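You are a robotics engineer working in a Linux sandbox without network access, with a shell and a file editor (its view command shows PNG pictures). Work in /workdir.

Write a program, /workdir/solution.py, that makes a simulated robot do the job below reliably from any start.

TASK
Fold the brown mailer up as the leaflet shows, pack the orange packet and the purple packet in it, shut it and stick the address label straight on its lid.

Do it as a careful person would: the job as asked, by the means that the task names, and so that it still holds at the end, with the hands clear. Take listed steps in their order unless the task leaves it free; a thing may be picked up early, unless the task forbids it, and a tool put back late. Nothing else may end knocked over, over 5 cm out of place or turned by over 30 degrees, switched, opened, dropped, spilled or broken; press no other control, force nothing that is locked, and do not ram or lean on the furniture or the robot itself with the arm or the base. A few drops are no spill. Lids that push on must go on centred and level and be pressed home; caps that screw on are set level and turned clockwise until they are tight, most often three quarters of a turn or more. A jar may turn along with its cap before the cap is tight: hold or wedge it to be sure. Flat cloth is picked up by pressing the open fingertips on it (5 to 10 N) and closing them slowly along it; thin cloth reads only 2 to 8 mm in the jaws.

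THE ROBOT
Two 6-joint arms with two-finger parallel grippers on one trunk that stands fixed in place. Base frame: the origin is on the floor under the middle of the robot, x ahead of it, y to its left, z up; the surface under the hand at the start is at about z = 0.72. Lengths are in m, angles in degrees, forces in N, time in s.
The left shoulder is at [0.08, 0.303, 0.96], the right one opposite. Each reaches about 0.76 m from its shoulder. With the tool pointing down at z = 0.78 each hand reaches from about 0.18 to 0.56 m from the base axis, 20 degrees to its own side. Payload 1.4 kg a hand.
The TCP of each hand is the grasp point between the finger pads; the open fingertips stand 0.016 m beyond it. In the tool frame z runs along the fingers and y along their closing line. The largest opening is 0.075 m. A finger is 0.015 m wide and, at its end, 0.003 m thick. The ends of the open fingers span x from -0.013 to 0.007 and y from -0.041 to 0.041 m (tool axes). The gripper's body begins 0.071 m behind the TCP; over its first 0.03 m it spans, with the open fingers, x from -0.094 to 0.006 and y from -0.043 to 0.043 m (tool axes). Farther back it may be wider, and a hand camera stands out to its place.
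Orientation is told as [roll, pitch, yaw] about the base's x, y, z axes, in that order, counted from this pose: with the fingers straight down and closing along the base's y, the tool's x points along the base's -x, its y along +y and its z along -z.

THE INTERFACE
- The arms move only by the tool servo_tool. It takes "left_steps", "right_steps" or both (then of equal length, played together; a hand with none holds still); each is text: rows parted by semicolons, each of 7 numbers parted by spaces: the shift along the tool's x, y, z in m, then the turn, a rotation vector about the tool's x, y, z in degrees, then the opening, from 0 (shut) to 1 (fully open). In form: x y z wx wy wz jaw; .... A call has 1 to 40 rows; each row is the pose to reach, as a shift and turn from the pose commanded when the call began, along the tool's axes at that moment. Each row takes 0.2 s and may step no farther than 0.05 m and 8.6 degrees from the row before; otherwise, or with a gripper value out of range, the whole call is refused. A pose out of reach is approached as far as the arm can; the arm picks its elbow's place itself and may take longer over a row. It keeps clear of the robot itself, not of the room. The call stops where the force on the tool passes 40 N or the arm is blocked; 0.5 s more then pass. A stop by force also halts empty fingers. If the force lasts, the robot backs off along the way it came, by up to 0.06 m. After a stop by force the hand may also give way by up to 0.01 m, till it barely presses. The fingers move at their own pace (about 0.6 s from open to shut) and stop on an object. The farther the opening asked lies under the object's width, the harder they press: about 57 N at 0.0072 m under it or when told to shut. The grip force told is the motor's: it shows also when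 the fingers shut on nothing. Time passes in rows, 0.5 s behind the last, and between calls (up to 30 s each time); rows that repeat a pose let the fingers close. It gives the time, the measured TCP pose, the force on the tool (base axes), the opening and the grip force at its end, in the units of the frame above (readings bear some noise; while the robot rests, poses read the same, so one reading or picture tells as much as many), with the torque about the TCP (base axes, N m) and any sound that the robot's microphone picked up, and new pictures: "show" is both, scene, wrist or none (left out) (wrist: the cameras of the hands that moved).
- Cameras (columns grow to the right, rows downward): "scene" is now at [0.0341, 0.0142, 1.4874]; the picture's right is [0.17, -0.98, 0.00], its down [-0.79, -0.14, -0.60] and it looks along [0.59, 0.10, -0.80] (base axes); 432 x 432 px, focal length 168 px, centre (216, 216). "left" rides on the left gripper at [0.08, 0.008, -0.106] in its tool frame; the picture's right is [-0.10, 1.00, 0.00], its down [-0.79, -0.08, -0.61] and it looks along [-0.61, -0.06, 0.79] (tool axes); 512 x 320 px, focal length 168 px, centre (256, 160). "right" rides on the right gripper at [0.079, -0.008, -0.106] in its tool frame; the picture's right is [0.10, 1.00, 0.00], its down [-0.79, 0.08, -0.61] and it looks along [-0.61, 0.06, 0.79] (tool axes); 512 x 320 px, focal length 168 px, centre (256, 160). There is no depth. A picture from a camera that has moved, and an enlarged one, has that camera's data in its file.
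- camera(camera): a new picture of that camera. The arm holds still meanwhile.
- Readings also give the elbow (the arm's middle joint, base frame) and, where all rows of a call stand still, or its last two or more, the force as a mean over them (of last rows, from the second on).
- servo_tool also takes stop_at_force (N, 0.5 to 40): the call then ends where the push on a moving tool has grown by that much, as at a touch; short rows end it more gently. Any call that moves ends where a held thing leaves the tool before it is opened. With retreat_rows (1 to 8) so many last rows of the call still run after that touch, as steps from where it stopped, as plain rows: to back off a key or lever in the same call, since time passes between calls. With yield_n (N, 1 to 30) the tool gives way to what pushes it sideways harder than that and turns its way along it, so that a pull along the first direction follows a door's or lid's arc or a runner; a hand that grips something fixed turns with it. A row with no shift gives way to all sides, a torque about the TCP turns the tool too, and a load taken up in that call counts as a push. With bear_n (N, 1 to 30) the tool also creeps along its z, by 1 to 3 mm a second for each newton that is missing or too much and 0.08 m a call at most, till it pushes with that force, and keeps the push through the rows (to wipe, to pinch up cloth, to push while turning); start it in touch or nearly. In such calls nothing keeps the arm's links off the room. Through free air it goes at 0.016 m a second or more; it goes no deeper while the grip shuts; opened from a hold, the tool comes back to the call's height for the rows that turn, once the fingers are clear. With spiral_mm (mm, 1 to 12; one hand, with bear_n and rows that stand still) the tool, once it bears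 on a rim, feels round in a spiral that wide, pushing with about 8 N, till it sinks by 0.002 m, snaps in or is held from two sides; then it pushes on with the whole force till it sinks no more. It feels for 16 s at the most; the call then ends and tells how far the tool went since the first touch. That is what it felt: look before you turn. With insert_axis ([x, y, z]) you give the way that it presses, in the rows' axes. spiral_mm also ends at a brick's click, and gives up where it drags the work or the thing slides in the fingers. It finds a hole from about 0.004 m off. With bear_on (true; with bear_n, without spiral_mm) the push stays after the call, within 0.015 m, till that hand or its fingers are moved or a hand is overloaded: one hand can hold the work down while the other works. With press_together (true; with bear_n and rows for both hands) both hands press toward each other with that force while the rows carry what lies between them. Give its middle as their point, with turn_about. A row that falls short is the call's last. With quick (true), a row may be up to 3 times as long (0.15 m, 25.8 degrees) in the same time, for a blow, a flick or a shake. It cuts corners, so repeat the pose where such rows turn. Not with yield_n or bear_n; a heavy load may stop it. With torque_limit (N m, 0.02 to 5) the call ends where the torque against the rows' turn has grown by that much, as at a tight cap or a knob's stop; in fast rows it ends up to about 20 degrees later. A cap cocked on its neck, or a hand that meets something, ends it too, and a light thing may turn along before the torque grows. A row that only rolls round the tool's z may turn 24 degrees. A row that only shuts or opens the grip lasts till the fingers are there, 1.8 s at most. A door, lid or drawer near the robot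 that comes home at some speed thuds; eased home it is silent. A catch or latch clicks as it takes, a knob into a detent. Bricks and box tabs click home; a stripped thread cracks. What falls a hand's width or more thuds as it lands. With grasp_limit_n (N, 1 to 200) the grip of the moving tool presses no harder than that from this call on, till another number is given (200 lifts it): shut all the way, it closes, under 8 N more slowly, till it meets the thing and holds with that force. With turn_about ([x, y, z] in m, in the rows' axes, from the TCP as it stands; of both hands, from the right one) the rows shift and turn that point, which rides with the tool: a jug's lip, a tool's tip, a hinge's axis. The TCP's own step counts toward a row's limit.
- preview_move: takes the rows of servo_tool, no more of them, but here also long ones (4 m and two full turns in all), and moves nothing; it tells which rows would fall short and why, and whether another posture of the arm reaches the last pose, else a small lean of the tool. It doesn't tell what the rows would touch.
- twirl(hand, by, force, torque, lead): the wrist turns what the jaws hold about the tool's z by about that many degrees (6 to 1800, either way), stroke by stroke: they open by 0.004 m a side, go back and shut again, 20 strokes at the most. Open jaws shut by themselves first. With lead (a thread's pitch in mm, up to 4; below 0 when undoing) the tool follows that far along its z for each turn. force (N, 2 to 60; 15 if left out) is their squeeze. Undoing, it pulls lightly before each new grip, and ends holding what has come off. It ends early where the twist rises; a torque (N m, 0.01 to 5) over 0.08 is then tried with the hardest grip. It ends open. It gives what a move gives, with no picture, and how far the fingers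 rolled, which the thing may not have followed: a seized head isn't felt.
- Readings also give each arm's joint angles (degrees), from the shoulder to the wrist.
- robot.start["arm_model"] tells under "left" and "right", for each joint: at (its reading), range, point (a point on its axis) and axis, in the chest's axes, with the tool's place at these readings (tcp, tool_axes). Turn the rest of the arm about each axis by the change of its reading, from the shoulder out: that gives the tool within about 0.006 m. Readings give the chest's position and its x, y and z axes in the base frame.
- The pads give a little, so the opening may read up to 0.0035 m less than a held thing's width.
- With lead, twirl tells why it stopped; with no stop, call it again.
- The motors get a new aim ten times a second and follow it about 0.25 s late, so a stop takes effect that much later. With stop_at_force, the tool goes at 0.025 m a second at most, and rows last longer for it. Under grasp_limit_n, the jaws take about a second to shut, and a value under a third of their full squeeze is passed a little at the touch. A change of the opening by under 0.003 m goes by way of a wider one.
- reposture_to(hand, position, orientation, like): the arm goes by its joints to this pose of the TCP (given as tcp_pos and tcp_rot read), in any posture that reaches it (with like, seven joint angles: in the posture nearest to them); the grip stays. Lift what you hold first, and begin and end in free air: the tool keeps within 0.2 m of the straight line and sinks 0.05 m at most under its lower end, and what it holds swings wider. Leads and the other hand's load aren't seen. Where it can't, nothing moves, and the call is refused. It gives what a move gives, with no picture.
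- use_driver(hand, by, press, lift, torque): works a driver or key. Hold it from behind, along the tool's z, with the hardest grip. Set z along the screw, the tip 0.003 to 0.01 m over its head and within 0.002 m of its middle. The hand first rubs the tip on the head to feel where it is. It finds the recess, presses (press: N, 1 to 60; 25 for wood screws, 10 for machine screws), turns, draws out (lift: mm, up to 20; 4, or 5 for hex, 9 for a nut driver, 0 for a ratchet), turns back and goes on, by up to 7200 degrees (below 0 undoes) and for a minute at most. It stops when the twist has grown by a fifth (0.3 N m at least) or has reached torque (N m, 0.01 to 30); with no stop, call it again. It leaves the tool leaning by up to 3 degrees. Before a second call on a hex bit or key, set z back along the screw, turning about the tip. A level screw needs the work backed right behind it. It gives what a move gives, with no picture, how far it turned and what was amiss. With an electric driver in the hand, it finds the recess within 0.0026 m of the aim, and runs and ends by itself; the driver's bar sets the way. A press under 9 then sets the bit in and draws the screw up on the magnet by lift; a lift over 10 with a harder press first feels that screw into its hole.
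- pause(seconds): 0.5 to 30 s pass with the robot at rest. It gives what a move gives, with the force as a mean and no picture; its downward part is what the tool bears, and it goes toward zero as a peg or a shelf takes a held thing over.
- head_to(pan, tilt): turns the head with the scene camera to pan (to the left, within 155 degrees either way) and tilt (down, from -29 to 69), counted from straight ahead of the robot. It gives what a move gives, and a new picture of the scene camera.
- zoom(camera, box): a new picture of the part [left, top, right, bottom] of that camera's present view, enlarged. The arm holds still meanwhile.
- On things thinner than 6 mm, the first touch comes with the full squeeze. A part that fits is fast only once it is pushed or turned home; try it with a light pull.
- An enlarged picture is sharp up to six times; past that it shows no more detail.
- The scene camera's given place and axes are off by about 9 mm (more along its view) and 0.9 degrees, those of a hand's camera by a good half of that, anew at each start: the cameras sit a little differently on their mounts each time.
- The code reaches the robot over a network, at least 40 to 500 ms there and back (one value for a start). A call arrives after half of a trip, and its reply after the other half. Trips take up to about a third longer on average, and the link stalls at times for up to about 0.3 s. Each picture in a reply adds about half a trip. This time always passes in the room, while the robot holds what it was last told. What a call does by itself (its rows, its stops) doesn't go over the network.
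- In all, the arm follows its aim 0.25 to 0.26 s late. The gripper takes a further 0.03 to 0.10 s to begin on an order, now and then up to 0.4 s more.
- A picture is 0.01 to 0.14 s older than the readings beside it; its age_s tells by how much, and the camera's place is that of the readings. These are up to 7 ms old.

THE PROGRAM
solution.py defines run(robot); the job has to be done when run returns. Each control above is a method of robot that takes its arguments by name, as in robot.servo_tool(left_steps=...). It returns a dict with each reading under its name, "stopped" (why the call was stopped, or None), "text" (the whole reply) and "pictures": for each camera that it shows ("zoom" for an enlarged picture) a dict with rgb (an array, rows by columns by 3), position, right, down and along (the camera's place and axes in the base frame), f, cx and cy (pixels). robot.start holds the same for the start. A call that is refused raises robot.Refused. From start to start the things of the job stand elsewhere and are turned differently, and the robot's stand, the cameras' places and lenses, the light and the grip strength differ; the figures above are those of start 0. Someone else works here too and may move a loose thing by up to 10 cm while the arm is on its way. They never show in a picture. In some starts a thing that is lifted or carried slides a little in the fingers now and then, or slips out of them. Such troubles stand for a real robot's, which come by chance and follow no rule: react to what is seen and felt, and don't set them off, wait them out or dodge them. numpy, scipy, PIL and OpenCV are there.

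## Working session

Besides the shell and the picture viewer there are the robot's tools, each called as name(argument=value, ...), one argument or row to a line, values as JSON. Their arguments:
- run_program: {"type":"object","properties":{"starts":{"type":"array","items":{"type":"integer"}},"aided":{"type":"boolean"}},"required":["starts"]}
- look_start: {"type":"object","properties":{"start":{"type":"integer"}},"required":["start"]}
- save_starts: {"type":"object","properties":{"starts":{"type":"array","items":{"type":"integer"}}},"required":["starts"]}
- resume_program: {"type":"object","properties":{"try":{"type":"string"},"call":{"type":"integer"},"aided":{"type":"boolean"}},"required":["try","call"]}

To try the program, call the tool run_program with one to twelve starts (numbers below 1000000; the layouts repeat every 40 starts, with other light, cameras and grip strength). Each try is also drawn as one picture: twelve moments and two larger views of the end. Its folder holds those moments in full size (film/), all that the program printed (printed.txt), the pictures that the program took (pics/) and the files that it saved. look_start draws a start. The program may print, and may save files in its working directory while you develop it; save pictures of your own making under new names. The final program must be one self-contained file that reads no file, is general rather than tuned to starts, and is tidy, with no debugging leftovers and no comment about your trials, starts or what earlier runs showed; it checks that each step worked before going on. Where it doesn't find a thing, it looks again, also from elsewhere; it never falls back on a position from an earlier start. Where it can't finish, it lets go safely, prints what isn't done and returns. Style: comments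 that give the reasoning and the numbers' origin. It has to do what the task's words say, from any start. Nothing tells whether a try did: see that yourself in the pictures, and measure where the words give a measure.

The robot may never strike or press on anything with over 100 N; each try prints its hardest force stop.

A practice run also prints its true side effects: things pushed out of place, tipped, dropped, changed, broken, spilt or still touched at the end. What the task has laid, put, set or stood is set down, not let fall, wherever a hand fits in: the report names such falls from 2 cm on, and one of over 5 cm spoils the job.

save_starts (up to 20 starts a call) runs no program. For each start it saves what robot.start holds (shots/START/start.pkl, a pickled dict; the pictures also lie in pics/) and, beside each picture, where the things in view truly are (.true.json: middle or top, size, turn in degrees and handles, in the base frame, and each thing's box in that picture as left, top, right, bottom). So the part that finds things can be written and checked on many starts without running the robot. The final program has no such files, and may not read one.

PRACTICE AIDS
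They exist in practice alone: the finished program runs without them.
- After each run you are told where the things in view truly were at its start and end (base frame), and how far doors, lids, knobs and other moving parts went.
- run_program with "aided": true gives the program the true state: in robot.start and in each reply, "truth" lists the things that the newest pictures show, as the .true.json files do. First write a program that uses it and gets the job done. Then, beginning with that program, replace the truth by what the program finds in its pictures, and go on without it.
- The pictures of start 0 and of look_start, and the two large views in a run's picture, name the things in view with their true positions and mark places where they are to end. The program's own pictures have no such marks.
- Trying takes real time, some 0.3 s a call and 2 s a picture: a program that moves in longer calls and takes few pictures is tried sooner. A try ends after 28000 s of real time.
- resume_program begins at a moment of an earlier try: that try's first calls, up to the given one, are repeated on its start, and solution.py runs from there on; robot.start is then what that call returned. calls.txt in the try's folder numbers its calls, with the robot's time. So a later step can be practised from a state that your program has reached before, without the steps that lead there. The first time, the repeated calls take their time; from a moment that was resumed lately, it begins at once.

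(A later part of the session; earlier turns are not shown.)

```bash
cd /workdir && cat src/50_rig.py src/72_walls.py src/74_ears.py dev/harness.py
```

```text
# ----------------------------------------------------------------- the rig

FULL_OPENING = 75.0


def hand_at(p, heading, lean=0.0, toward=0.0):
    """Fingertips at p, pointing down, with the gripper's body on the `heading` side of them and
    its camera opposite; then the whole hand leant by `lean` to the side `toward`."""
    return Pose(p, turn(lean * np.array([-sin(toward), cos(toward), 0])) @ rz(heading) @ FINGERS_DOWN)


def steps_between(starts, goals, shift, angle):
    """Even steps from one (pose, opening) of each hand to the next, none over `shift` and `angle`."""
    count = 1
    for hand, (start, was) in starts.items():
        goal, opening = goals[hand]
        # The fingers need three rows for their whole way.
        count = max(count, np.linalg.norm(goal.p - start.p) / shift, abs(opening - was) / 25.01,
                    np.linalg.norm(turn_vector(start.R.T @ goal.R)) / angle)
    return [{hand: (start.toward(goals[hand][0], share), was + share * (goals[hand][1] - was))
             for hand, (start, was) in starts.items()} for share in np.linspace(0, 1, int(np.ceil(count)) + 1)[1:]]


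class Arm:
    """One arm's commanded pose, and what tells its true pose from the one that it reads."""

    def __init__(self, hand):
        self.hand = hand
        self.offsets = np.zeros(6)      # true joint angles less those read
        self.mount = None               # the camera's true pose in the tips' frame
        self.command = None
        self.opening = FULL_OPENING

    def true(self, read):
        return forward(self.hand, inverse(self.hand, read) + self.offsets)

    def as_read(self, true):
        """The pose to ask for. Where a joint would pass its limit, the hand leans to keep the tips in place."""
        def miss(joints):
            pose = forward(self.hand, joints + self.offsets)
            return np.r_[pose.p - true.p, 0.2 * turn_vector(true.R.T @ pose.R)]

        q, limits = inverse(self.hand, true) - self.offsets, (JOINT_LOW + 1, JOINT_HIGH - 1)
        if (q != np.clip(q, *limits)).any():
            q = least_squares(miss, np.clip(q, *limits), bounds=limits, method="dogbox", max_nfev=15).x
        return forward(self.hand, q)


class Rig:
    """Both arms and the cameras, addressed in true poses of the base frame."""

    def __init__(self, robot):
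        self.robot = robot
        self.reply = robot.start
        self.head = None                # the scene camera's calibrated pose
        self.arms = {hand: Arm(hand) for hand in HANDS}
        for hand, arm in self.arms.items():
            arm.command = self.read(hand)
            arm.mount = arm.command.inverse() @ Picture(robot.start["pictures"][hand]).pose

    def read(self, hand):
        roll, pitch, yaw = self.reply[hand + "_tcp_rot"]
        R = rz(yaw) @ ry(pitch) @ rx(roll) @ FINGERS_DOWN
        return Pose(np.array(self.reply[hand + "_tcp_pos"]) / MM, R) @ TCP_TO_TIP

    def tip(self, hand):
        return self.arms[hand].true(self.read(hand))

    def aim(self, hand):
        return self.arms[hand].true(self.arms[hand].command)

    def width(self, hand):
        return self.reply[hand + "_grip_width"] / MM

    def move(self, step=25.0, rest=0, left=None, right=None, **options):
        """Go through each hand's waypoints, the n-th of both together, at most `step` mm a row.

        A waypoint is a pose or (pose, opening). Returns why the robot stopped short, or None.
        """
        paths = {hand: path if isinstance(path, list) else [path]
                 for hand, path in zip(HANDS, (left, right)) if path is not None}
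        rows = {hand: [(self.arms[hand].command, self.arms[hand].opening)] for hand in paths}
        here = {hand: (self.aim(hand), self.arms[hand].opening) for hand in paths}
        for index in range(max(map(len, paths.values()))):
            there = {hand: path[min(index, len(path) - 1)] for hand, path in paths.items()}
            there = {hand: goal if isinstance(goal, tuple) else (goal, here[hand][1]) for hand, goal in there.items()}
            for row in steps_between(here, there, step, min(7.5, step)):
                asked = {hand: (self.arms[hand].as_read(pose), opening) for hand, (pose, opening) in row.items()}
                # The robot refuses rows of over 50 mm or 8.6 degrees.
                for part in steps_between({hand: rows[hand][-1] for hand in rows}, asked, 46, 8.4):
                    for hand in rows:
                        rows[hand].append(part[hand])
            here = there
        count = len(next(iter(rows.values()))) - 1 + rest
        rows = {hand: rows.get(hand, [(arm.command, arm.opening)]) for hand, arm in self.arms.items()}
        rows = {hand: (path[1:] + path[-1:] * count)[:count] for hand, path in rows.items()}
        first = 0
        while first < count:
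            stopped = self.send({hand: path[first:first + 40] for hand, path in rows.items()}, options)
            if not stopped:
                first += 40
            elif "left the tool" in stopped:
                # Card that gives way between the fingers looks to the robot like a lost load.
                first += int(re.search(r"stopped in row (\d+)", self.reply["text"])[1]) - 1
            else:
                return stopped
        return None

    def send(self, rows, options):
        steps = {}
        for hand, path in rows.items():
            arm = self.arms[hand]
            back, lines = arm.command.inverse(), []
            for arm.command, arm.opening in path:
                shift = back @ arm.command @ TCP_TO_TIP.inverse()
                row = [*(shift.p + TCP_TO_TIP.p) * MM, *turn_vector(shift.R), arm.opening / FULL_OPENING]
                lines.append(" ".join(f"{value:.5f}" for value in row))
            steps[hand + "_steps"] = "; ".join(lines)
        self.reply = self.robot.servo_tool(**steps, **options)
        for hand in rows:
            # Rows count from the robot's own command, which stays where a cut-short move ended.
            if self.reply["stopped"] or f"{hand} hand out of reach" in self.reply["text"]:
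                self.arms[hand].command = self.read(hand)
        return self.reply["stopped"]

    def hand_picture(self, hand):
        picture = Picture(self.robot.camera(camera=hand)["pictures"][hand])
        picture.pose = self.tip(hand) @ self.arms[hand].mount
        return picture

    def aim_head(self):
        self.overview = Picture(self.robot.head_to(pan=0, tilt=60)["pictures"]["scene"])
        self.head = self.overview.pose

    def head_picture(self, middle, radius):
        """An enlarged scene picture of everything within `radius` of the point `middle`."""
        column, row = self.overview.project(np.array(middle, float), self.head)
        half = self.overview.f * radius / np.linalg.norm(middle - self.head.p)
        box = np.clip([column - half, row - half, column + half, row + half], 0, 431)
        picture = Picture(self.robot.zoom(camera="scene", box=[int(v) for v in box])["pictures"]["zoom"])
        picture.pose = self.head
        return picture

    def park(self, *hands):
        """Out of the scene camera's view of the work, high over everything on the table."""
        self.move(40, **{hand: hand_at((300, 370 * SIDE[hand], 930), 0) for hand in hands})


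# ------------------------------------------------------ front and back walls

KEPT = 0.58                         # the share of its bend that a crease keeps...
SETTING_S = 8                       # ...after it has been held bent for this long
OVERBEND = 151
OTHER = {"left": "right", "right": "left"}


def pinch_up(bench, hand, pin, axes, span, lean):
    """Bend a flat panel up with one hand: one finger pins the card at `pin`, the other closes on the
    panel's edge `span` away, and the hand rocks back on the first finger. `axes(lean)` is its stance."""
    def rocked(angle, width):
        return placed((*pin, CARD), axes(angle), (0, side * width / 2, 0))

    side = np.sign((axes(0) - axes(10))[2, 1])
    press = (0, 0, -14)
    wide = min(span + 9, FULL_OPENING)
    start = rocked(-3, wide)
    bench.go({hand: [(start.shifted(z * Z), wide) for z in (30, 8)]})
    bench.go({hand: [(start.shifted(-2 * Z), wide), (start.shifted(-2 * Z), wide, press)]}, 5)
    bench.go({hand: [(rocked(-3, span), span - 20, press)]}, rest=3, grasp_limit_n=14)
    dbg(bench, "shut", hand)
    bench.go({hand: [(rocked(a, span - a / 10), span - 20, press) for a in np.linspace(-3, lean, 6)[1:]]})
    dbg(bench, "leant", hand)
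    end = rocked(lean / 2, span)
    bench.go({hand: [(end, span - 20, press), (end, wide), (end, wide), (rocked(lean / 3, wide).shifted(10 * Z), wide)]})
    dbg(bench, "off", hand)


def raise_front_wall(bench, hand):
    for lean in (24, 33):
        pinch_up(bench, hand, (50, -42), lambda lean: stance(180, 8, lean), 65, lean)
        relocate(bench)

    def on_wall(angle):
        depth = np.interp(angle, (18, 55, 105), (18, 14, 13))
        wall, axes = folded("front", {"front": angle}), stance(180, 28, np.interp(angle, (60, 105), (-14, 0)))
        if angle < 102:
            return placed(wall @ (40, -107.2, 0), axes, flank(-1, depth))
        return placed(wall @ (40, depth - 107.2, 0), axes, flank(-1, 0))

    holder, held = OTHER[hand], Pose((50, 30, CARD), stance(180, 40, -5))
    start = on_wall(18).shifted(-12 * Y)
    bench.go({hand: [start.shifted(50 * Z)]}, grasp_limit_n=200)
    bench.go({holder: [(held.shifted(z * Z), 36) for z in (60, 10)], hand: [start.shifted(50 * Z), start]})
    bench.hold_down(holder, held, 36)
    path = [(on_wall(a), 0, 3 * np.array((0, sin(max(a, 80)), cos(max(a, 80))))) for a in range(18, 145, 14)]
    bench.go({hand: path[:-2]}, 8)
    dbg(bench, "116", hand)
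    bench.follow(hand, path[-2:])
    bench.rig.reply = bench.rig.robot.pause(seconds=SETTING_S)
    dbg(bench, "140", hand, holder, cam=hand)
    bench.go({hand: [on_wall(120), on_wall(95), on_wall(70), on_wall(70).shifted(50 * Z)]})
    bench.go({holder: [(held, 36), (held.shifted(70 * Z), 36)]})
    dbg(bench, "off", cam=hand)


def raise_back_wall(bench, hand):
    """Lift the lid by its far edge, and swing it on until the back wall's crease has set upright."""
    holder, held = OTHER[hand], Pose((40, -12, CARD), stance(195, 16, -2))

    def on_edge(angle, depth, clear=0.0, sag=0.0):
        wing = folded("wing", {"back": angle, "lid": sag})
        axes = stance(*blend(angle, {0: (70, -5, -30), 8: (70, -5, -30), 22: (75, 0, -42), 32: (78, 5, -42), 55: (80, 10, -30), 100: (85, 12, -5)}))
        if angle > 90:
            return placed(wing @ (86, 198 - depth, -clear), axes, front_edge(0))
        return placed(wing @ (86, 198 + clear, 0), axes, front_edge(depth))

    start = on_edge(0, 0, 8)
    bench.go({holder: [held.shifted(70 * Z), held.shifted(12 * Z)], hand: [start.shifted(70 * Z), start.shifted(12 * Z)]})
    bench.hold_down(holder, held)
    way = np.array((-0.34, -0.94, 0))
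    for _ in range(3):
        bench.go({hand: [start.shifted(12 * Z)]})
        level = bench.feel_edge(hand, on_edge(0, 0), 8 * way)
        bench.go({hand: [(on_edge(a, 0, sag=min(a, 15)).shifted(level), 0, f * way)
                         for a, f in ((0, 8), (8, 8), (16, 7), (24, 6), (32, 5), (42, 4), (52, 3))]}, 12, rest=10)
        dbg(bench, "50", hand, cam=hand)
        bench.go({hand: [on_edge(50, 0, 15), on_edge(30, 0, 20)]})
        dbg(bench, "let go", hand, cam=hand)
        if DRY or LASTA["B"] > 15:
            break
    aside = Pose((152, 0, CARD), stance(180, 42, 0))
    bench.go({holder: [held, held.shifted(70 * Z), (aside.shifted(70 * Z), 60), (aside.shifted(10 * Z), 60)]})
    bench.hold_down(holder, aside, 60)
    dbg(bench, "seat", hand, cam="scene")
    relocate(bench)
    rest = 27 if DRY else LASTA["B"]
    bench.go({hand: [on_edge(rest, 30, 12), on_edge(rest, 30)]}, 15)
    bench.go({hand: [(on_edge(a, np.interp(a, (rest, 90), (30, 22)), sag=7), 0, (0, -1.5, 0))
                     for a in np.linspace(rest, 140, 10)]}, 8)
    bench.rig.reply = bench.rig.robot.pause(seconds=SETTING_S)
    dbg(bench, "138", hand, holder, cam="scene")
    bench.go({hand: [on_edge(a, 22) for a in (125, 110, 95, 80, 70)] + [on_edge(70, 0).shifted(60 * X)]})
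    bench.go({holder: [(aside, 60), (aside.shifted(70 * Z), 60)]})
    dbg(bench, "off", hand, cam="scene")


def overbend(bench, hand, wall, start):
    """Push a half-raised wall over until it lies at OVERBEND, where its ears have to bend back."""
    side = 1 if wall == "back" else -1

    def on_wall(angle):
        if side > 0:
            axes, spot = stance(*blend(angle, {60: (90, 45, 22), 90: (90, 45, 10), 130: (90, 25, -5)})), front_edge(0)
        else:
            axes, spot = stance(180, 24, -10), flank(-1, 0) + front_edge(0)
        return placed(folded(wall, {wall: angle}) @ (55, side * 97, 0), axes, spot)

    first = on_wall(start)
    bench.go({hand: [first.shifted((90, 30, 50) if side > 0 else 60 * Z), first]})
    bench.go({hand: [(on_wall(a), 0, 3 * np.array((0, -side * sin(a), cos(a)))) for a in range(80, 140, 14)]}, 8)
    goal, force = on_wall(OVERBEND), 7.0
    for _ in range(8):
        bench.go({hand: [(goal, 0, force * np.array((0, -0.3 * side, -0.95)))]}, 8, rest=5)
        lag = (bench.tip(hand) @ front_edge(0) - goal @ front_edge(0))[2]
        dbg(bench, f"{force:.0f} lag {lag:.1f}", hand, cam="truth")
        if lag < 0.7 or force >= 30:
            break
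        force = min(force + max(lag, 2), 30)
    bench.rig.reply = bench.rig.robot.pause(seconds=SETTING_S)
    dbg(bench, "held", hand, cam="scene")
    bench.go({hand: [on_wall(a) for a in (130, 110, 90, 70)] + [first.shifted((90, 30, 50) if side > 0 else 60 * Z)]}, 15)
    dbg(bench, "off", hand, cam="truth")


def right_walls(bench, hand):
    """Nudge the front and back walls upright: a crease stays wherever it is left a little under its set."""
    front = [Pose((68, y, z), stance(180, 35, -12)) for y, z in ((-95, 110), (-95, 42), (-57, 42))]
    bench.go({hand: front[:2]})
    bench.go({hand: [(front[2], 0, 2 * Y), (front[2], 0, 2 * Y), front[1]]}, 8)
    back = [Pose((x, y, 125), stance(85, 25, -5)) for x, y in ((150, 0), (150, 120), (100, 120), (100, 42))]
    bench.go({hand: [front[0], *back[:3]]})
    bench.go({hand: [(back[3], 0, -2 * Y), (back[3], 0, -2 * Y), back[2]]}, 12)
    bench.go({hand: back[1::-1]})
    dbg(bench, "righted", hand, cam="truth")


# -------------------------------------------------------------------- ears

# Strokes that turn an ear in: by its angle, the stance in which only the fingertips touch the card.
EAR_STROKES = {
    1: [{-40: (90, 45, 10), 0: (90, 45, 10), 40: (88, 50, 5), 70: (82, 56, -8), 110: (80, 60, -16)},
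        {25: (180, 42, -26), 90: (180, 42, -26), 154: (190, 42, -20)}],
    -1: [{-40: (180, 20, -24), 0: (180, 20, -24), 45: (180, 38, -14), 90: (165, 44, -10), 154: (145, 46, -4)}]}


def turn_ear(bench, hand, side):
    """`side` is 1 for the back ear, -1 for the front one."""
    def on_ear(angle, force=0.0):
        along, inward = np.array([(cos(angle), -side * sin(angle), 0), (-sin(angle), -side * cos(angle), 0)])
        height = np.interp(angle, (40, 75, 140), (8, 20, 15))
        return Pose((80, side * 52.5, height) + 36 * along - 5 * inward, stance(*blend(angle, stroke))), 0, force * inward

    for stroke in EAR_STROKES[side]:
        first, last = min(stroke), max(stroke)
        start = on_ear(first)[0]
        bench.go({hand: [start.shifted((50, -30 * side, 40)), start.shifted((35, 0, 5)), start]})
        bench.go({hand: [on_ear(a, 3 if a < 60 else 2) for a in range(first + 25, last, 18)]}, 8)
        bench.follow(hand, [on_ear(last, 2)])
        bench.rig.reply = bench.rig.robot.pause(seconds=SETTING_S if last > 150 else 2)
        dbg(bench, "most", hand, cam="truth")
        end = on_ear(0.45 * last - 10)[0]
        bench.go({hand: [on_ear(a * last) for a in (0.85, 0.7, 0.55)] + [end, end.shifted((50, 0, 50))]}, 15)
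    dbg(bench, "off", hand, cam="truth")


# development only: logging, state saving and restoring
import pickle,time,os,traceback
np.set_printoptions(precision=1,suppress=True,linewidth=200)
def log(*a):
    with open('log.txt','a') as f: print(*[round(float(x),2) if isinstance(x,(float,np.floating)) else x for x in a],file=f)
SHORT={'front wall':'F','back wall':'B','lid':'Lid','tuck flap':'Tk'}
for _s in('left','right'):
    for _n,_k in(('front ear','fe'),('back ear','be'),('outer wall','o'),('wall top','t'),('inner wall','i'),('lid wing','w')): SHORT[_s+' '+_n]=_s[0].upper()+_k
class Spy:
    def __init__(s,robot,n=0): s.r=robot;s.start=robot.start;s.Refused=robot.Refused;s.n=n;s.T={};s.eat(robot.start)
    def eat(s,r):
        s.now={t['name']:t for t in r.get('truth') or []};s.T.update(s.now)
    def __getattr__(s,k):
        def f(**kw):
            r=getattr(s.r,k)(**kw);s.n+=1;s.eat(r)
            if k=='servo_tool':
                for l in r['text'].split('\n'):
                    if not l.startswith(('left_','right_','time_s','chest','head pan')) and 'joints allow' not in l and 'stops so far' not in l: log('   !',s.n,l.replace(', approached as far as the arm can','')[:200]);s.bad=s.__dict__.get('bad',0)+('out of reach' in l)+3*('passed its limit' in l);assert s.bad<3
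            return r
        return f
def truth_box(rig):
    m=rig.robot.T['brown mailer'];return on_table(m['centre'][0]*1000,m['centre'][1]*1000,m['yaw'])
def angles(rig): return {SHORT[n[13:]]:t['now'] for n,t in rig.robot.now.items() if n[13:] in SHORT}
def say(rig,tag,box=None,*hands):
    m=rig.robot.T.get('brown mailer');s=f"#{rig.robot.n} t{rig.reply['time_s']:.0f} {tag}"
    if m: s+=f" M{[round(v*1000) for v in m['centre']]} y{m['yaw']:.0f} t{m['tilt']} "+' '.join(f'{k}={v:.0f}' for k,v in sorted(angles(rig).items()) if abs(v)>.5)
    for h in hands:
        B=(box or Pose()).inverse();s+=f" |{h[0]} {B@rig.tip(h).p} e{B.R@(rig.tip(h).p-rig.aim(h).p)} F{(B.R@rig.reply[h+'_wrist_force']).round().astype(int)} w{rig.width(h):.1f}"
    log(s)
NS=[0]
def keep(p,tag):
    NS[0]+=1;im=np.ascontiguousarray((p.rgb if hasattr(p,'rgb') else p)[...,::-1].astype('u1'));cv2.putText(im,tag,(4,16),0,.55,(0,255,255),2);cv2.imwrite(f's{NS[0]:02d}.jpg',im)
def snap(rig,tag,box,cam='scene',r=170):
    p=rig.head_picture(box@(0,20,30),r) if cam=='scene' else rig.hand_picture(cam);keep(p,tag)
    pickle.dump((tag,cam,p.rgb.astype('u1'),p.pose.p,p.pose.R,p.f,p.centre,rig.robot.now,box.p,box.R),open(f's{NS[0]:02d}.pkl','wb'));return p
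def _enc(o):
    if isinstance(o,(Pose,Arm,Picture)): return ('@',type(o).__name__,{k:_enc(v) for k,v in o.__dict__.items() if k not in('rgb','smooth','redness')})
    if isinstance(o,dict): return {k:_enc(v) for k,v in o.items()}
    return o
def _dec(o):
    if isinstance(o,tuple) and len(o)==3 and isinstance(o[0],str) and o[0]=='@':
        x=object.__new__(globals()[o[1]]);x.__dict__=_dec(o[2]);return x
    if isinstance(o,dict): return {k:_dec(v) for k,v in o.items()}
    return o
def save(rig,name,**extra):
    pickle.dump((rig.robot.n,_enc({k:v for k,v in rig.__dict__.items() if k not in('robot',)}),_enc(extra)),open(f'state_{name}.pkl','wb'));log('SAVED',name,'call',rig.robot.n)
def load(robot,run,name):
    n,d,e=pickle.load(open(f'/workdir/runs/{run}/state_{name}.pkl','rb'));rig=object.__new__(Rig);rig.__dict__=_dec(d);rig.robot=Spy(robot,n)
    return rig,_dec(e)
_send=Rig.send
def _send2(s,rows,o):
    for h,p in rows.items():
        r=[joint_room(h,x[0]) for x in p]
        if min(r)<1.01: log('   ! limit',h,sum(x<1.01 for x in r),'of',len(r))
    return _send(s,rows,o)
Rig.send=_send2
def run(robot):
    try: main(robot)
    except Exception as e: log('EXC',repr(e),[(f.name,f.line[:60]) for f in traceback.extract_tb(e.__traceback__)[1:5]])
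def dbg(bench,tag,*hands,cam=None,r=190):
    rig=bench.rig
    if cam:
        for c in cam.split(): rig.hand_picture(hands[0]) if c=='truth' and not DRY else snap(rig,tag,bench.box,c,r)
    s=f"#{rig.robot.n} t{rig.reply['time_s']:.0f} {tag}";m=rig.robot.now.get('brown mailer')
    if m:
        d=bench.box.inverse()@truth_box(rig);d=rig.__dict__.setdefault('d0',d).inverse()@d;s+=f" d[{d.p[0]:.0f} {d.p[1]:.0f} {d.yaw:.0f}]"+(f" tilt{m['tilt']}" if m['tilt'] else '')
    A=angles(rig);s+=' '+' '.join(f'{k}={v:.0f}' for k,v in sorted(A.items()) if abs(v-LASTA.get(k,0))>1);LASTA.update({k:v for k,v in A.items() if abs(v-LASTA.get(k,0))>1})
    I=lambda v:str(np.rint(v).astype(int))
    for h in hands:
        f=np.array((-SIDE[h],1,1));R=bench.box.R.T
        s+=f" |{h[0]} {bench.tip(h).p} e{I(f*(R@(rig.tip(h).p-rig.aim(h).p)))} F{I(f*(R@rig.reply[h+'_wrist_force']))}"+(f" w{rig.width(h):.1f}" if rig.width(h)>.5 else '')
    log(s)
LASTA={}
DRY=False
def relocate(bench):
    rig=bench.rig;rig.head_picture(bench.box.p,200);bench.box=truth_box(rig)@rig.d0.inverse()
VERB=True
def closeup(bench,cam,point,r,tag=''):
    rig=bench.rig
    if DRY: return
    P=rig.tip(cam)@rig.arms[cam].mount;q=P.inverse()@(bench.box@point);f=rig.__dict__.setdefault('ff',{}).get(cam) or rig.ff.setdefault(cam,rig.hand_picture(cam).f)
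    c=q[:2]/q[2]*f+(256,160);h=f*r/q[2]*np.array((1.6,1))
    p=Picture(rig.robot.zoom(camera=cam,box=[int(v) for v in np.r_[np.maximum(c-h,0),np.minimum(c+h,(511,319))]])['pictures']['zoom']);p.pose=P;keep(p,tag);return p
AVOID={}
def avoid(bench,A,*skip): AVOID.update(bench=bench,A=A,skip=skip+('floor',))
```

```bash
cd /workdir && cat runs/075_start1/log.txt | sed 's/  */ /g' ; echo; grep -h -A8 "gripped" runs/070_start1/log.txt | sed 's/  */ /g'; cat src/10_geometry.py src/45_panels.py dev/dry.py dev/design.py dev/cardmodel.py dev/handmodel.py; sed -n 1,200p src/20_kinematics.py
```

```text
#224 t501 most d[-0 -0 0] B=86 F=89 Lbe=105 Lfe=-14 Rbe=89 Rfe=89 Ri=97 Ro=90 Rt=83 |l [71.4 16.6 20.1] e[ 1 -3 0] F[1 0 3]
#231 t523 most d[-1 0 0] Lbe=151 Lw=-13 |l [49.3 34. 16.8] e[ 1 -1 0] F[0 0 2]
#233 t526 off d[-1 0 0] |l [152.9 24.6 64.9] e[0 1 0] F[-2 3 -4]
#238 t544 most d[-1 1 0] Lbe=88 Lfe=154 Lid=4 |l [ 50.3 -34.9 15.3] e[1 4 0] F[1 1 1]
#240 t548 off d[-1 1 0] Lfe=92 |l [152.6 -23.4 65.2] e[0 1 1] F[-3 2 -3]
SAVED held call 240
#245 t562 stroke d[-1 1 0] B=84 Li=-2 Lt=2 |l [148.5 2.1 56.9] e[ 1 -3 1] F[ 4 -2 2]
#250 t574 stroke d[-2 1 1] Li=15 Lo=3 Lt=58 |l [157.8 1.5 61.3] e[10 -3 5] F[ 6 -3 2]
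#254 t582 gripped d[-2 1 1] Lo=7 Lt=69 |l [141.1 7.3 41.9] e[1 0 0] F[-2 1 1] w1.8
 ! 255 stopped in row 20 (right hand): the force on the tool passed its limit at 43 N (the readings are from after the stop); the commanded pose is now the measured one
EXC AssertionError() [('main', "raise_side(bench,'left')"), ('raise_side', 'bench.go({hand: [(gripping(o, 90 - 0.88 * o), 0, 3 * np.arra'), ('go', 'return self.rig.move(step, **options, **{'), ('move', 'stopped = self.send({hand: path[first:first + 40] for hand, ')]

import re

import cv2
import numpy as np
from scipy.ndimage import gaussian_filter, map_coordinates
from scipy.optimize import least_squares
from scipy.spatial.transform import Rotation

MM = 0.001
TABLE_Z = 720.0                     # from the task's text
HANDS = ("left", "right")
X, Y, Z = np.eye(3)


class Failed(Exception):
    """A step could not be done, even after looking and trying again."""


# ---------------------------------------------------------------- geometry

def sin(degrees):
    return np.sin(np.radians(degrees))


def cos(degrees):
    return np.cos(np.radians(degrees))


def atan2(y, x):
    return np.degrees(np.arctan2(y, x))


def wrap(degrees, period=360):
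    return (degrees + period / 2) % period - period / 2


def unit(v):
    v = np.asarray(v, float)
    return v / np.linalg.norm(v, axis=-1, keepdims=True)


def blend(at, table):
    """Linear interpolation between the rows of a table {where: row}."""
    return np.array([np.interp(at, list(table), column) for column in zip(*table.values())])


def rx(a):
    c, s = cos(a), sin(a)
    return np.array([[1, 0, 0], [0, c, -s], [0, s, c]])


def ry(a):
    c, s = cos(a), sin(a)
    return np.array([[c, 0, s], [0, 1, 0], [-s, 0, c]])


def rz(a):
    c, s = cos(a), sin(a)
    return np.array([[c, -s, 0], [s, c, 0], [0, 0, 1]])


def turn(vector):
    """Rotation matrix of a rotation vector in degrees."""
    return cv2.Rodrigues(np.radians(np.asarray(vector, float)))[0]


def turn_vector(matrix):
    return Rotation.from_matrix(matrix).as_rotvec(degrees=True)


class Pose:
    """A frame: its origin p, in mm like all lengths here, and its axes as the columns of R."""

    def __init__(self, p=(0, 0, 0), R=np.eye(3)):
        self.p, self.R = np.array(p, float), np.array(R, float)

    def __matmul__(self, other):
        if isinstance(other, Pose):
            return Pose(self.p + self.R @ other.p, self.R @ other.R)
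        return np.asarray(other, float) @ self.R.T + self.p

    def inverse(self):
        return Pose(-self.R.T @ self.p, self.R.T)

    def shifted(self, by):
        return Pose(self.p + by, self.R)

    def toward(self, other, share):
        return Pose(self.p + share * (other.p - self.p),
                    self.R @ turn(share * turn_vector(self.R.T @ other.R)))

    @property
    def yaw(self):
        return atan2(self.R[1, 0], self.R[0, 0])


# Every panel of the right half or the middle: its parent, a point of its crease on the flat
# blank, and the direction (degrees from x) in which it lies from that crease.
CREASES = {"front": ("floor", (0, -52.5), -90), "back": ("floor", (0, 52.5), 90),
           "lid": ("back", (0, 107.2), 90), "tuck": ("lid", (0, 209.2), 90),
           "front ear": ("front", (80, 0), 0), "back ear": ("back", (80, 0), 0), "wing": ("lid", (72, 0), 0),
           "outer": ("floor", (83.2, 0), 0), "top": ("outer", (138.2, 0), 0), "inner": ("top", (145.1, 0), 0)}


def folded(panel, angles):
    """Takes points of a panel from the flat blank to where the creases' `angles` put them."""
    if panel == "floor":
        return Pose()
    parent, point, direction = CREASES[panel]
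    hinge = np.array([*point, CARD / 2])
    R = turn(angles.get(panel, 0) * np.array([sin(direction), -cos(direction), 0]))
    return folded(parent, angles) @ Pose(hinge - R @ hinge, R)


# ideal dry run of solution.py: reports hand-hand gaps, joint room, keep-out
import os,sys;os.chdir('/tmp')
exec(compile(open('/workdir/solution.py').read(),'/workdir/solution.py','exec'));exec(open('/workdir/dev/handmodel.py').read())
exec(open('/workdir/dev/cardmodel.py').read())
def where(): return [f'{f.name}:{f.line[:70]}' for f in traceback.extract_stack() if f.filename.endswith('solution.py') and f.name not in('move','go','send')][-1]
def _dsend(s,rows,o):
    w={}
    for i in range(len(next(iter(rows.values())))):
        for h,p in rows.items(): s.arms[h].command=p[i][0];s.arms[h].opening=p[i][1]
        parts={h:arm_parts(h,s.aim(h),round(s.arms[h].opening)) for h in HANDS};g=gap(*parts.values())
        if g[0]<12: w['hands']=min(w.get('hands',(99,)),(round(g[0]),*g[1:],i))
        for h in rows:
            q=inverse(h,rows[h][i][0]);m=np.minimum(q-JOINT_LOW,JOINT_HIGH-q);a=np.vstack(list(parts[h].values()))
            if m.min()<5: w[h]=min(w.get(h,(99,)),(round(m.min()),'joint',int(m.argmin()),i))
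            b=np.linalg.norm(np.maximum(0,np.c_[a[:,0]-166,abs(a[:,2]-802)-53]),axis=1).min()
            if AVOID:
                c=card_gap(AVOID['bench'].box.inverse()@a,AVOID['A'],AVOID['skip'])
                if c[0]<6: w['card'+h[0]]=min(w.get('card'+h[0],(99,)),(round(c[0]),c[1],i))
            if b<8: w['bar']=(h,i)
            if min(parts[h][k][:,2].min() for k in parts[h] if k!='finger')<725: w['table']=(h,i)
    if w: print(w,where())
Rig.send=_dsend;Rig.read=lambda s,h:s.arms[h].command;Rig.width=lambda s,h:s.arms[h].opening
pushing=lambda h,t,f:t;dbg=snap=say=log=save=keep=relocate=lambda *a,**k:None
_fe=Bench.feel_edge;Bench.feel_edge=lambda *a,**k:0*_fe(*a,**k)
class FR:
    start={};Refused=Exception
    def __getattr__(s,k): return lambda **kw:{}
DRY=True
try: main(FR());print('dry done')
except Exception as e: print('dry stop',repr(e),traceback.extract_tb(e.__traceback__)[-1].line)
exec(open('/workdir/dev/lib.py').read());exec(open('/workdir/dev/handmodel.py').read())
exec(open('/workdir/dev/cardmodel.py').read())
BOXES=[on_table(x,y,-90) for x,y in((380,0),(335,50),(335,-50),(415,60),(415,-60))]
def check(P,A,boxes=BOXES,tip=14,skip=()):
    """P: hand->(pose in mailer frame, opening). Worst margins."""
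    r={}
    def upd(k,v):
        v=v if isinstance(v,tuple) else (v,)
        r[k]=min(r.get(k,(999,)),v)
    for i,B in enumerate(boxes):
        parts={h:arm_parts(h,B@T,op) for h,(T,op) in P.items()}
        for h,(T,op) in P.items():
            q=inverse(h,B@T);m=np.minimum(q-JOINT_LOW,JOINT_HIGH-q);upd('q'+h[0],(m.min(),int(m.argmin()),i))
            a=np.vstack(list(parts[h].values()));upd('bar',np.linalg.norm(np.maximum(0,np.c_[a[:,0]-166,abs(a[:,2]-802)-53]),axis=1).min())
            if i==0:
                a=B.inverse()@a;a=a[(T.inverse()@a)[:,2]<-tip];upd('card'+h[0],card_gap(a,A,skip));upd('table',a[:,2].min())
        if len(P)==2 and i in(0,1): upd('hands',gap(*parts.values()))
    return r
def show(tag,r): print(tag,' '.join(f"{k}={v[0]:.0f}{'/'+','.join(map(str,v[1:])) if len(v)>1 else ''}" for k,v in r.items()))
def draw(P,A,tag='',B=BOXES[0],views=((0,90),(0,0),(90,0))):
    ims=[];S=split(A)
    for az,el in views:
        V=(rz(az)@rx(90-el)).T;im=np.full((330,400,3),255,'u1');f=lambda p:np.rint((p-(0,20,110 if el<80 else 0))@V.T[:,:2]*(.9,-.9)+(200,190)).astype('i4')
        for k in POLY:
            for s in('R' if k in MID else 'LR'):
                cv2.polylines(im,[f((folded(k,S[s])@np.c_[POLY[k],np.full(len(POLY[k]),1.5)])*((-1,1,1) if s=='L' else 1))],True,(0,90,160),1)
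        for h,(T,op) in P.items():
            for k,a in arm_parts(h,B@T,op).items():
                u=f(B.inverse()@a);u=u[(u>=0).all(1)&(u<(400,330)).all(1)];im[u[:,1],u[:,0]]=(255,0,0) if h=='left' else(0,0,220)
        cv2.putText(im,tag,(3,14),0,.5,(0,0,0),1);ims.append(im)
    return np.hstack(ims)
def worst(rs,W=dict(hands=.7,bar=1,table=3)):
    v=np.array([x[0]*W.get(k,1) for r in rs for k,x in r.items()]);return -3*np.log(np.exp(-np.clip(v,-200,200)/3).sum())
def opt(fn,x0,sig,lo=None,hi=None,n=14,it=14,seed=0):
    """fn(x)->list of check results"""
    g=np.random.default_rng(seed);m=np.array(x0,float);s=np.array(sig,float);best=(worst(fn(m)),m)
    for _ in range(it):
        c=m+s*g.standard_normal((n,len(m)));c=np.clip(c,lo,hi) if lo is not None else c
        v=np.array([worst(fn(x)) for x in c]);o=np.argsort(-v)
        if v[o[0]]>best[0]: best=(v[o[0]],c[o[0]])
        e=np.vstack([c[o[:n//4]],best[1]]);s=.6*s+.4*np.sqrt(((e-m)**2).mean(0));m=e.mean(0)
    print('best',round(best[0],1),best[1].round());[show('  ',r) for r in fn(best[1])];return best[1]
def H(p,hd,lx,ly): return hand_at(p,hd,np.hypot(lx,ly),atan2(ly,lx))
def quick(T,As,boxes,op=0,tip=12,skip=()):
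    """margins of a right-hand pose: (card, joints, table, bar)"""
    f=finger_pts(op);a=T@np.vstack([f[f[:,2]<-tip],BODY,CAM]);d=-(T.inverse()@a)[:,2];w=np.interp(d,(12,60),(3,1))
    c=999
    for A in As:
        S=split(A)
        for k in POLY:
            if k in skip: continue
            q=folded(k,S['R']).inverse()@a;ij=np.clip(np.rint(q[:,:2]*2+700).astype(int),0,1399)
            c=min(c,((np.hypot(SDF[k][ij[:,1],ij[:,0]],q[:,2]-1.5)-1.5)*w).min())
    return c,min(joint_room('right',B@T) for B in boxes),a[d>60,2].min(),min(np.linalg.norm(np.maximum(0,np.c_[b[:,0]-166,abs(b[:,2]-802)-53]),axis=1).min() for b in(B@a for B in boxes))
def dp(keys,axes,fn,jump):
    from scipy.ndimage import maximum_filter
    from multiprocessing import Pool
    import itertools
    G=list(itertools.product(*axes));sh=[len(a) for a in axes]
    with Pool() as p: V=[np.array(p.starmap(fn,[(k,g) for g in G])).reshape(sh+[-1]) for k in keys]
    S=[-np.exp(-np.clip(v,-50,99)/4).sum(-1) for v in V];acc=[S[0]]
    for s in S[1:]: acc.append(s+maximum_filter(acc[-1],[2*j+1 for j in jump],mode='nearest'))
    i=np.unravel_index(acc[-1].argmax(),sh);out=[]
    for n in range(len(keys)-1,-1,-1):
        out.append((keys[n],[int(a[j]) for a,j in zip(axes,i)],V[n][i].round().astype(int)))
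        if n:
            sl=tuple(slice(max(0,j-k),j+k+1) for j,k in zip(i,jump));m=acc[n-1][sl];i=tuple(s.start+j for s,j in zip(sl,np.unravel_index(m.argmax(),m.shape)))
    for o in out[::-1]: print(*o)
def _r(x0,x1,y0,y1): return [(x0,y0),(x1,y0),(x1,y1),(x0,y1)]
EAR=[(80,55.7),(127.8,59),(127.8,90),(102,103.7),(80,105.2)]
POLY={'floor':_r(-83,83,-52.5,52.5),'front':_r(-80,80,-107.2,-52.5),'back':_r(-80,80,52.5,107.2),'lid':_r(-72,72,107.2,209.2),
 'tuck':[(-67,209.2),(67,209.2),(67,236),(61,251),(45,257.7),(-45,257.7),(-61,251),(-67,236)],'back ear':EAR,'front ear':[(x,-y) for x,y in EAR],
 'wing':[(72,110),(85,114),(98,124),(111,138),(117.5,153),(117.5,186),(72,202.5)],'outer':_r(83.2,138.2,-54,54),'top':_r(138.2,145.1,-50,50),'inner':[(145.1,-50),(197.7,-47),(200.7,-37),(200.7,37),(197.7,47),(145.1,50)]}
SDF={}
for k,P in POLY.items():
    m=np.ones((1400,1400),'u1');cv2.fillPoly(m,[np.rint(np.array(P)*2+700).astype('i4')],0);SDF[k]=cv2.distanceTransform(m,cv2.DIST_L2,5)/2
MID=('floor','front','back','lid','tuck')
def split(A):
    """keys may be prefixed 'L ' or 'R '"""
    return {s:{**{k:v for k,v in A.items() if k[1]!=' '},**{k[2:]:v for k,v in A.items() if k[:2]==s+' '}} for s in 'LR'}
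def card_gap(pts,A,skip=()):
    out=(999,'');S=split(A)
    for k in POLY:
        for s in('R' if k in MID else 'LR'):
            n=k if k in MID else s+' '+k
            if n in skip or k in skip: continue
            q=folded(k,S[s]).inverse()@(pts*((-1,1,1) if s=='L' else 1));ij=np.clip(np.rint(q[:,:2]*2+700).astype(int),0,1399)
            out=min(out,(np.hypot(SDF[k][ij[:,1],ij[:,0]],q[:,2]-1.5).min()-1.5,n))
    return out
# offline: point clouds of the hand for clearance checks
from scipy.spatial import cKDTree
def _box(lo,hi,s=11):
    g=np.stack(np.meshgrid(*[np.linspace(a,b,max(2,int((b-a)/s)+1)) for a,b in zip(lo,hi)]),-1).reshape(-1,3)
    return g[((g==lo)|(g==hi)).any(1)]
def _cyl(a,b,r):
    a=np.array(a,float);b=np.array(b,float);d=unit(b-a);u=unit(np.cross(d,(.3,.5,.81)));v=np.cross(d,u)
    return np.array([a+(b-a)*t+r*(u*cos(k)+v*sin(k)) for t in np.linspace(0,1,int(np.linalg.norm(b-a)/16)+2) for k in range(0,360,30)]+[a,b])
import functools
@functools.cache
def finger_pts(op):
    P=[]
    for z in np.linspace(0,-80,21):
        x1=np.interp(-z,[0,80],[6,8]);x0=np.interp(-z,[0,42,66,80],[-6,-50,-92,-92]);y0=op/2-z*.05;y1=op/2+np.interp(-z,[0,26,60,80],[3.3,8.6,25,30])
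        for x in np.linspace(x0,x1,int((x1-x0)/12)+2):
            for y in(y0,y1,-y0,-y1):P.append((x,y,z))
    return np.array(P)
BODY=np.vstack([_box((-94,-43,-100),(6,43,-83)),_cyl((-44,0,-100),(-44,0,-205),30),_box((-94,-15,-122),(-70,15,-100))])
CAM=np.vstack([_box((74,-18,-148),(102,18,-120)),_cyl((-14,0,-137),(80,0,-137),5)])
def arm_parts(h,T,op=0):
    q=inverse(h,T);b=arm_base(h);R=rz(q[0]);e=b+R@(20*X+ry(q[1])@(0,0,264));Rf=R@ry(q[1]+q[2]);w=e+Rf@(245,0,60);Rw=R@ry(q[1]+q[2]+q[3])
    return dict(finger=T@finger_pts(op),body=T@BODY,cam=T@CAM,fore=_cyl(e+Rf@(40,0,55),w,32),w4=Pose(w,Rw)@_cyl((0,-35,0),(0,35,0),30),w5=Pose(w,Rw)@_cyl((74,0,30),(74,0,88),30))
def gap(A,B):
    a,b=np.vstack(list(A.values())),np.vstack(list(B.values()));d,j=cKDTree(a).query(b,distance_upper_bound=70);i=d.argmin()
    if not np.isfinite(d[i]): return (70,)
    nm=lambda P,i:list(P)[np.searchsorted(np.cumsum([len(v) for v in P.values()]),i,'right')]
    return d[i],nm(A,j[i]),nm(B,i)
# -------------------------------------------------------------- kinematics
# Link lengths are those of robot.start["arm_model"]. Hand poses are those of the
# fingertips, 16 mm beyond the TCP, since all folding is done with the tips.

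TCP_TO_TIP = Pose((0, 0, 16))
WRIST_TO_TIP = np.array([44.0, 0, 182.3])
TOOL_AT_ZERO = np.array([[0, 0, 1], [0, 1, 0], [-1, 0, 0.0]])
FINGERS_DOWN = np.diag([-1.0, 1, -1])
UPPER_ARM, FOREARM, FOREARM_RISE = 264.0, np.hypot(245, 60), atan2(60, 245)
JOINT_LOW = np.array([-140, -88, -72, -88, -88, -118])
JOINT_HIGH = np.array([140, 118, 85, 88, 88, 118])
SIDE = {"left": 1, "right": -1}


def arm_base(hand):
    return np.array([60.0, 300 * SIDE[hand], 960])


def forward(hand, q):
    """Tip pose for six joint angles (counted alike for both arms)."""
    pitch = q[1] + q[2] + q[3]
    wrist = (20 * X + ry(q[1]) @ (0, 0, UPPER_ARM) + ry(q[1] + q[2]) @ (245, 0, 60)
             + ry(pitch) @ (74, 0, 0))
    R = rz(q[0]) @ ry(pitch) @ rz(q[4]) @ rx(q[5]) @ TOOL_AT_ZERO
    return Pose(arm_base(hand) + rz(q[0]) @ wrist + R @ WRIST_TO_TIP, R)


def inverse(hand, tip):
    """Joint angles, elbow up, for a tip pose. Beyond reach the elbow comes out past its limit."""
    wrist = tip.p - tip.R @ WRIST_TO_TIP - arm_base(hand)
    pan = atan2(wrist[1], wrist[0])
    M = rz(-pan) @ tip.R @ TOOL_AT_ZERO.T
    pitch = 90 + wrap(atan2(-M[2, 0], M[0, 0]) - 90)
    sway = np.degrees(np.arcsin(np.clip(M[1, 0], -1, 1)))
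    roll = atan2(-M[1, 2], M[1, 1])
    out, _, up = rz(-pan) @ wrist - 20 * X - ry(pitch) @ (74, 0, 0)
    bend = np.degrees(np.arccos(np.clip(
        (out ** 2 + up ** 2 - UPPER_ARM ** 2 - FOREARM ** 2) / (2 * UPPER_ARM * FOREARM), -1, 1)))
    shoulder = atan2(out, up) - atan2(FOREARM * sin(bend), UPPER_ARM + FOREARM * cos(bend))
    elbow = bend - 90 + FOREARM_RISE
    return np.array([pan, shoulder, elbow, pitch - shoulder - elbow, sway, roll])


def joint_room(hand, tip):
    """Degrees that the joint nearest its limit has left; negative when out of reach."""
    q = inverse(hand, tip)
    return min((q - JOINT_LOW).min(), (JOINT_HIGH - q).min())


JOINT_STIFFNESS = np.array([220, 220, 220, 15, 15, 10.0])      # N m per radian, measured by pushing


def levers(hand, q):
    """How far the tips move for each joint's turn, in mm per radian."""
    here = forward(hand, q).p
    return np.array([forward(hand, q + nudge).p - here for nudge in 0.01 * np.eye(6)]) / np.radians(0.01)


def give(hand, tip):
    """The matrix that takes a force on the tips to the way they yield, in mm per N."""
    arms = levers(hand, inverse(hand, tip))
    return arms.T / JOINT_STIFFNESS @ arms * MM


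def pushing(hand, tip, force):
    """The pose to command so that the soft joints leave the tips at `tip`, pushing with `force` N."""
    q = inverse(hand, tip)
    return forward(hand, q + np.degrees(levers(hand, q) @ force * MM / JOINT_STIFFNESS))
```

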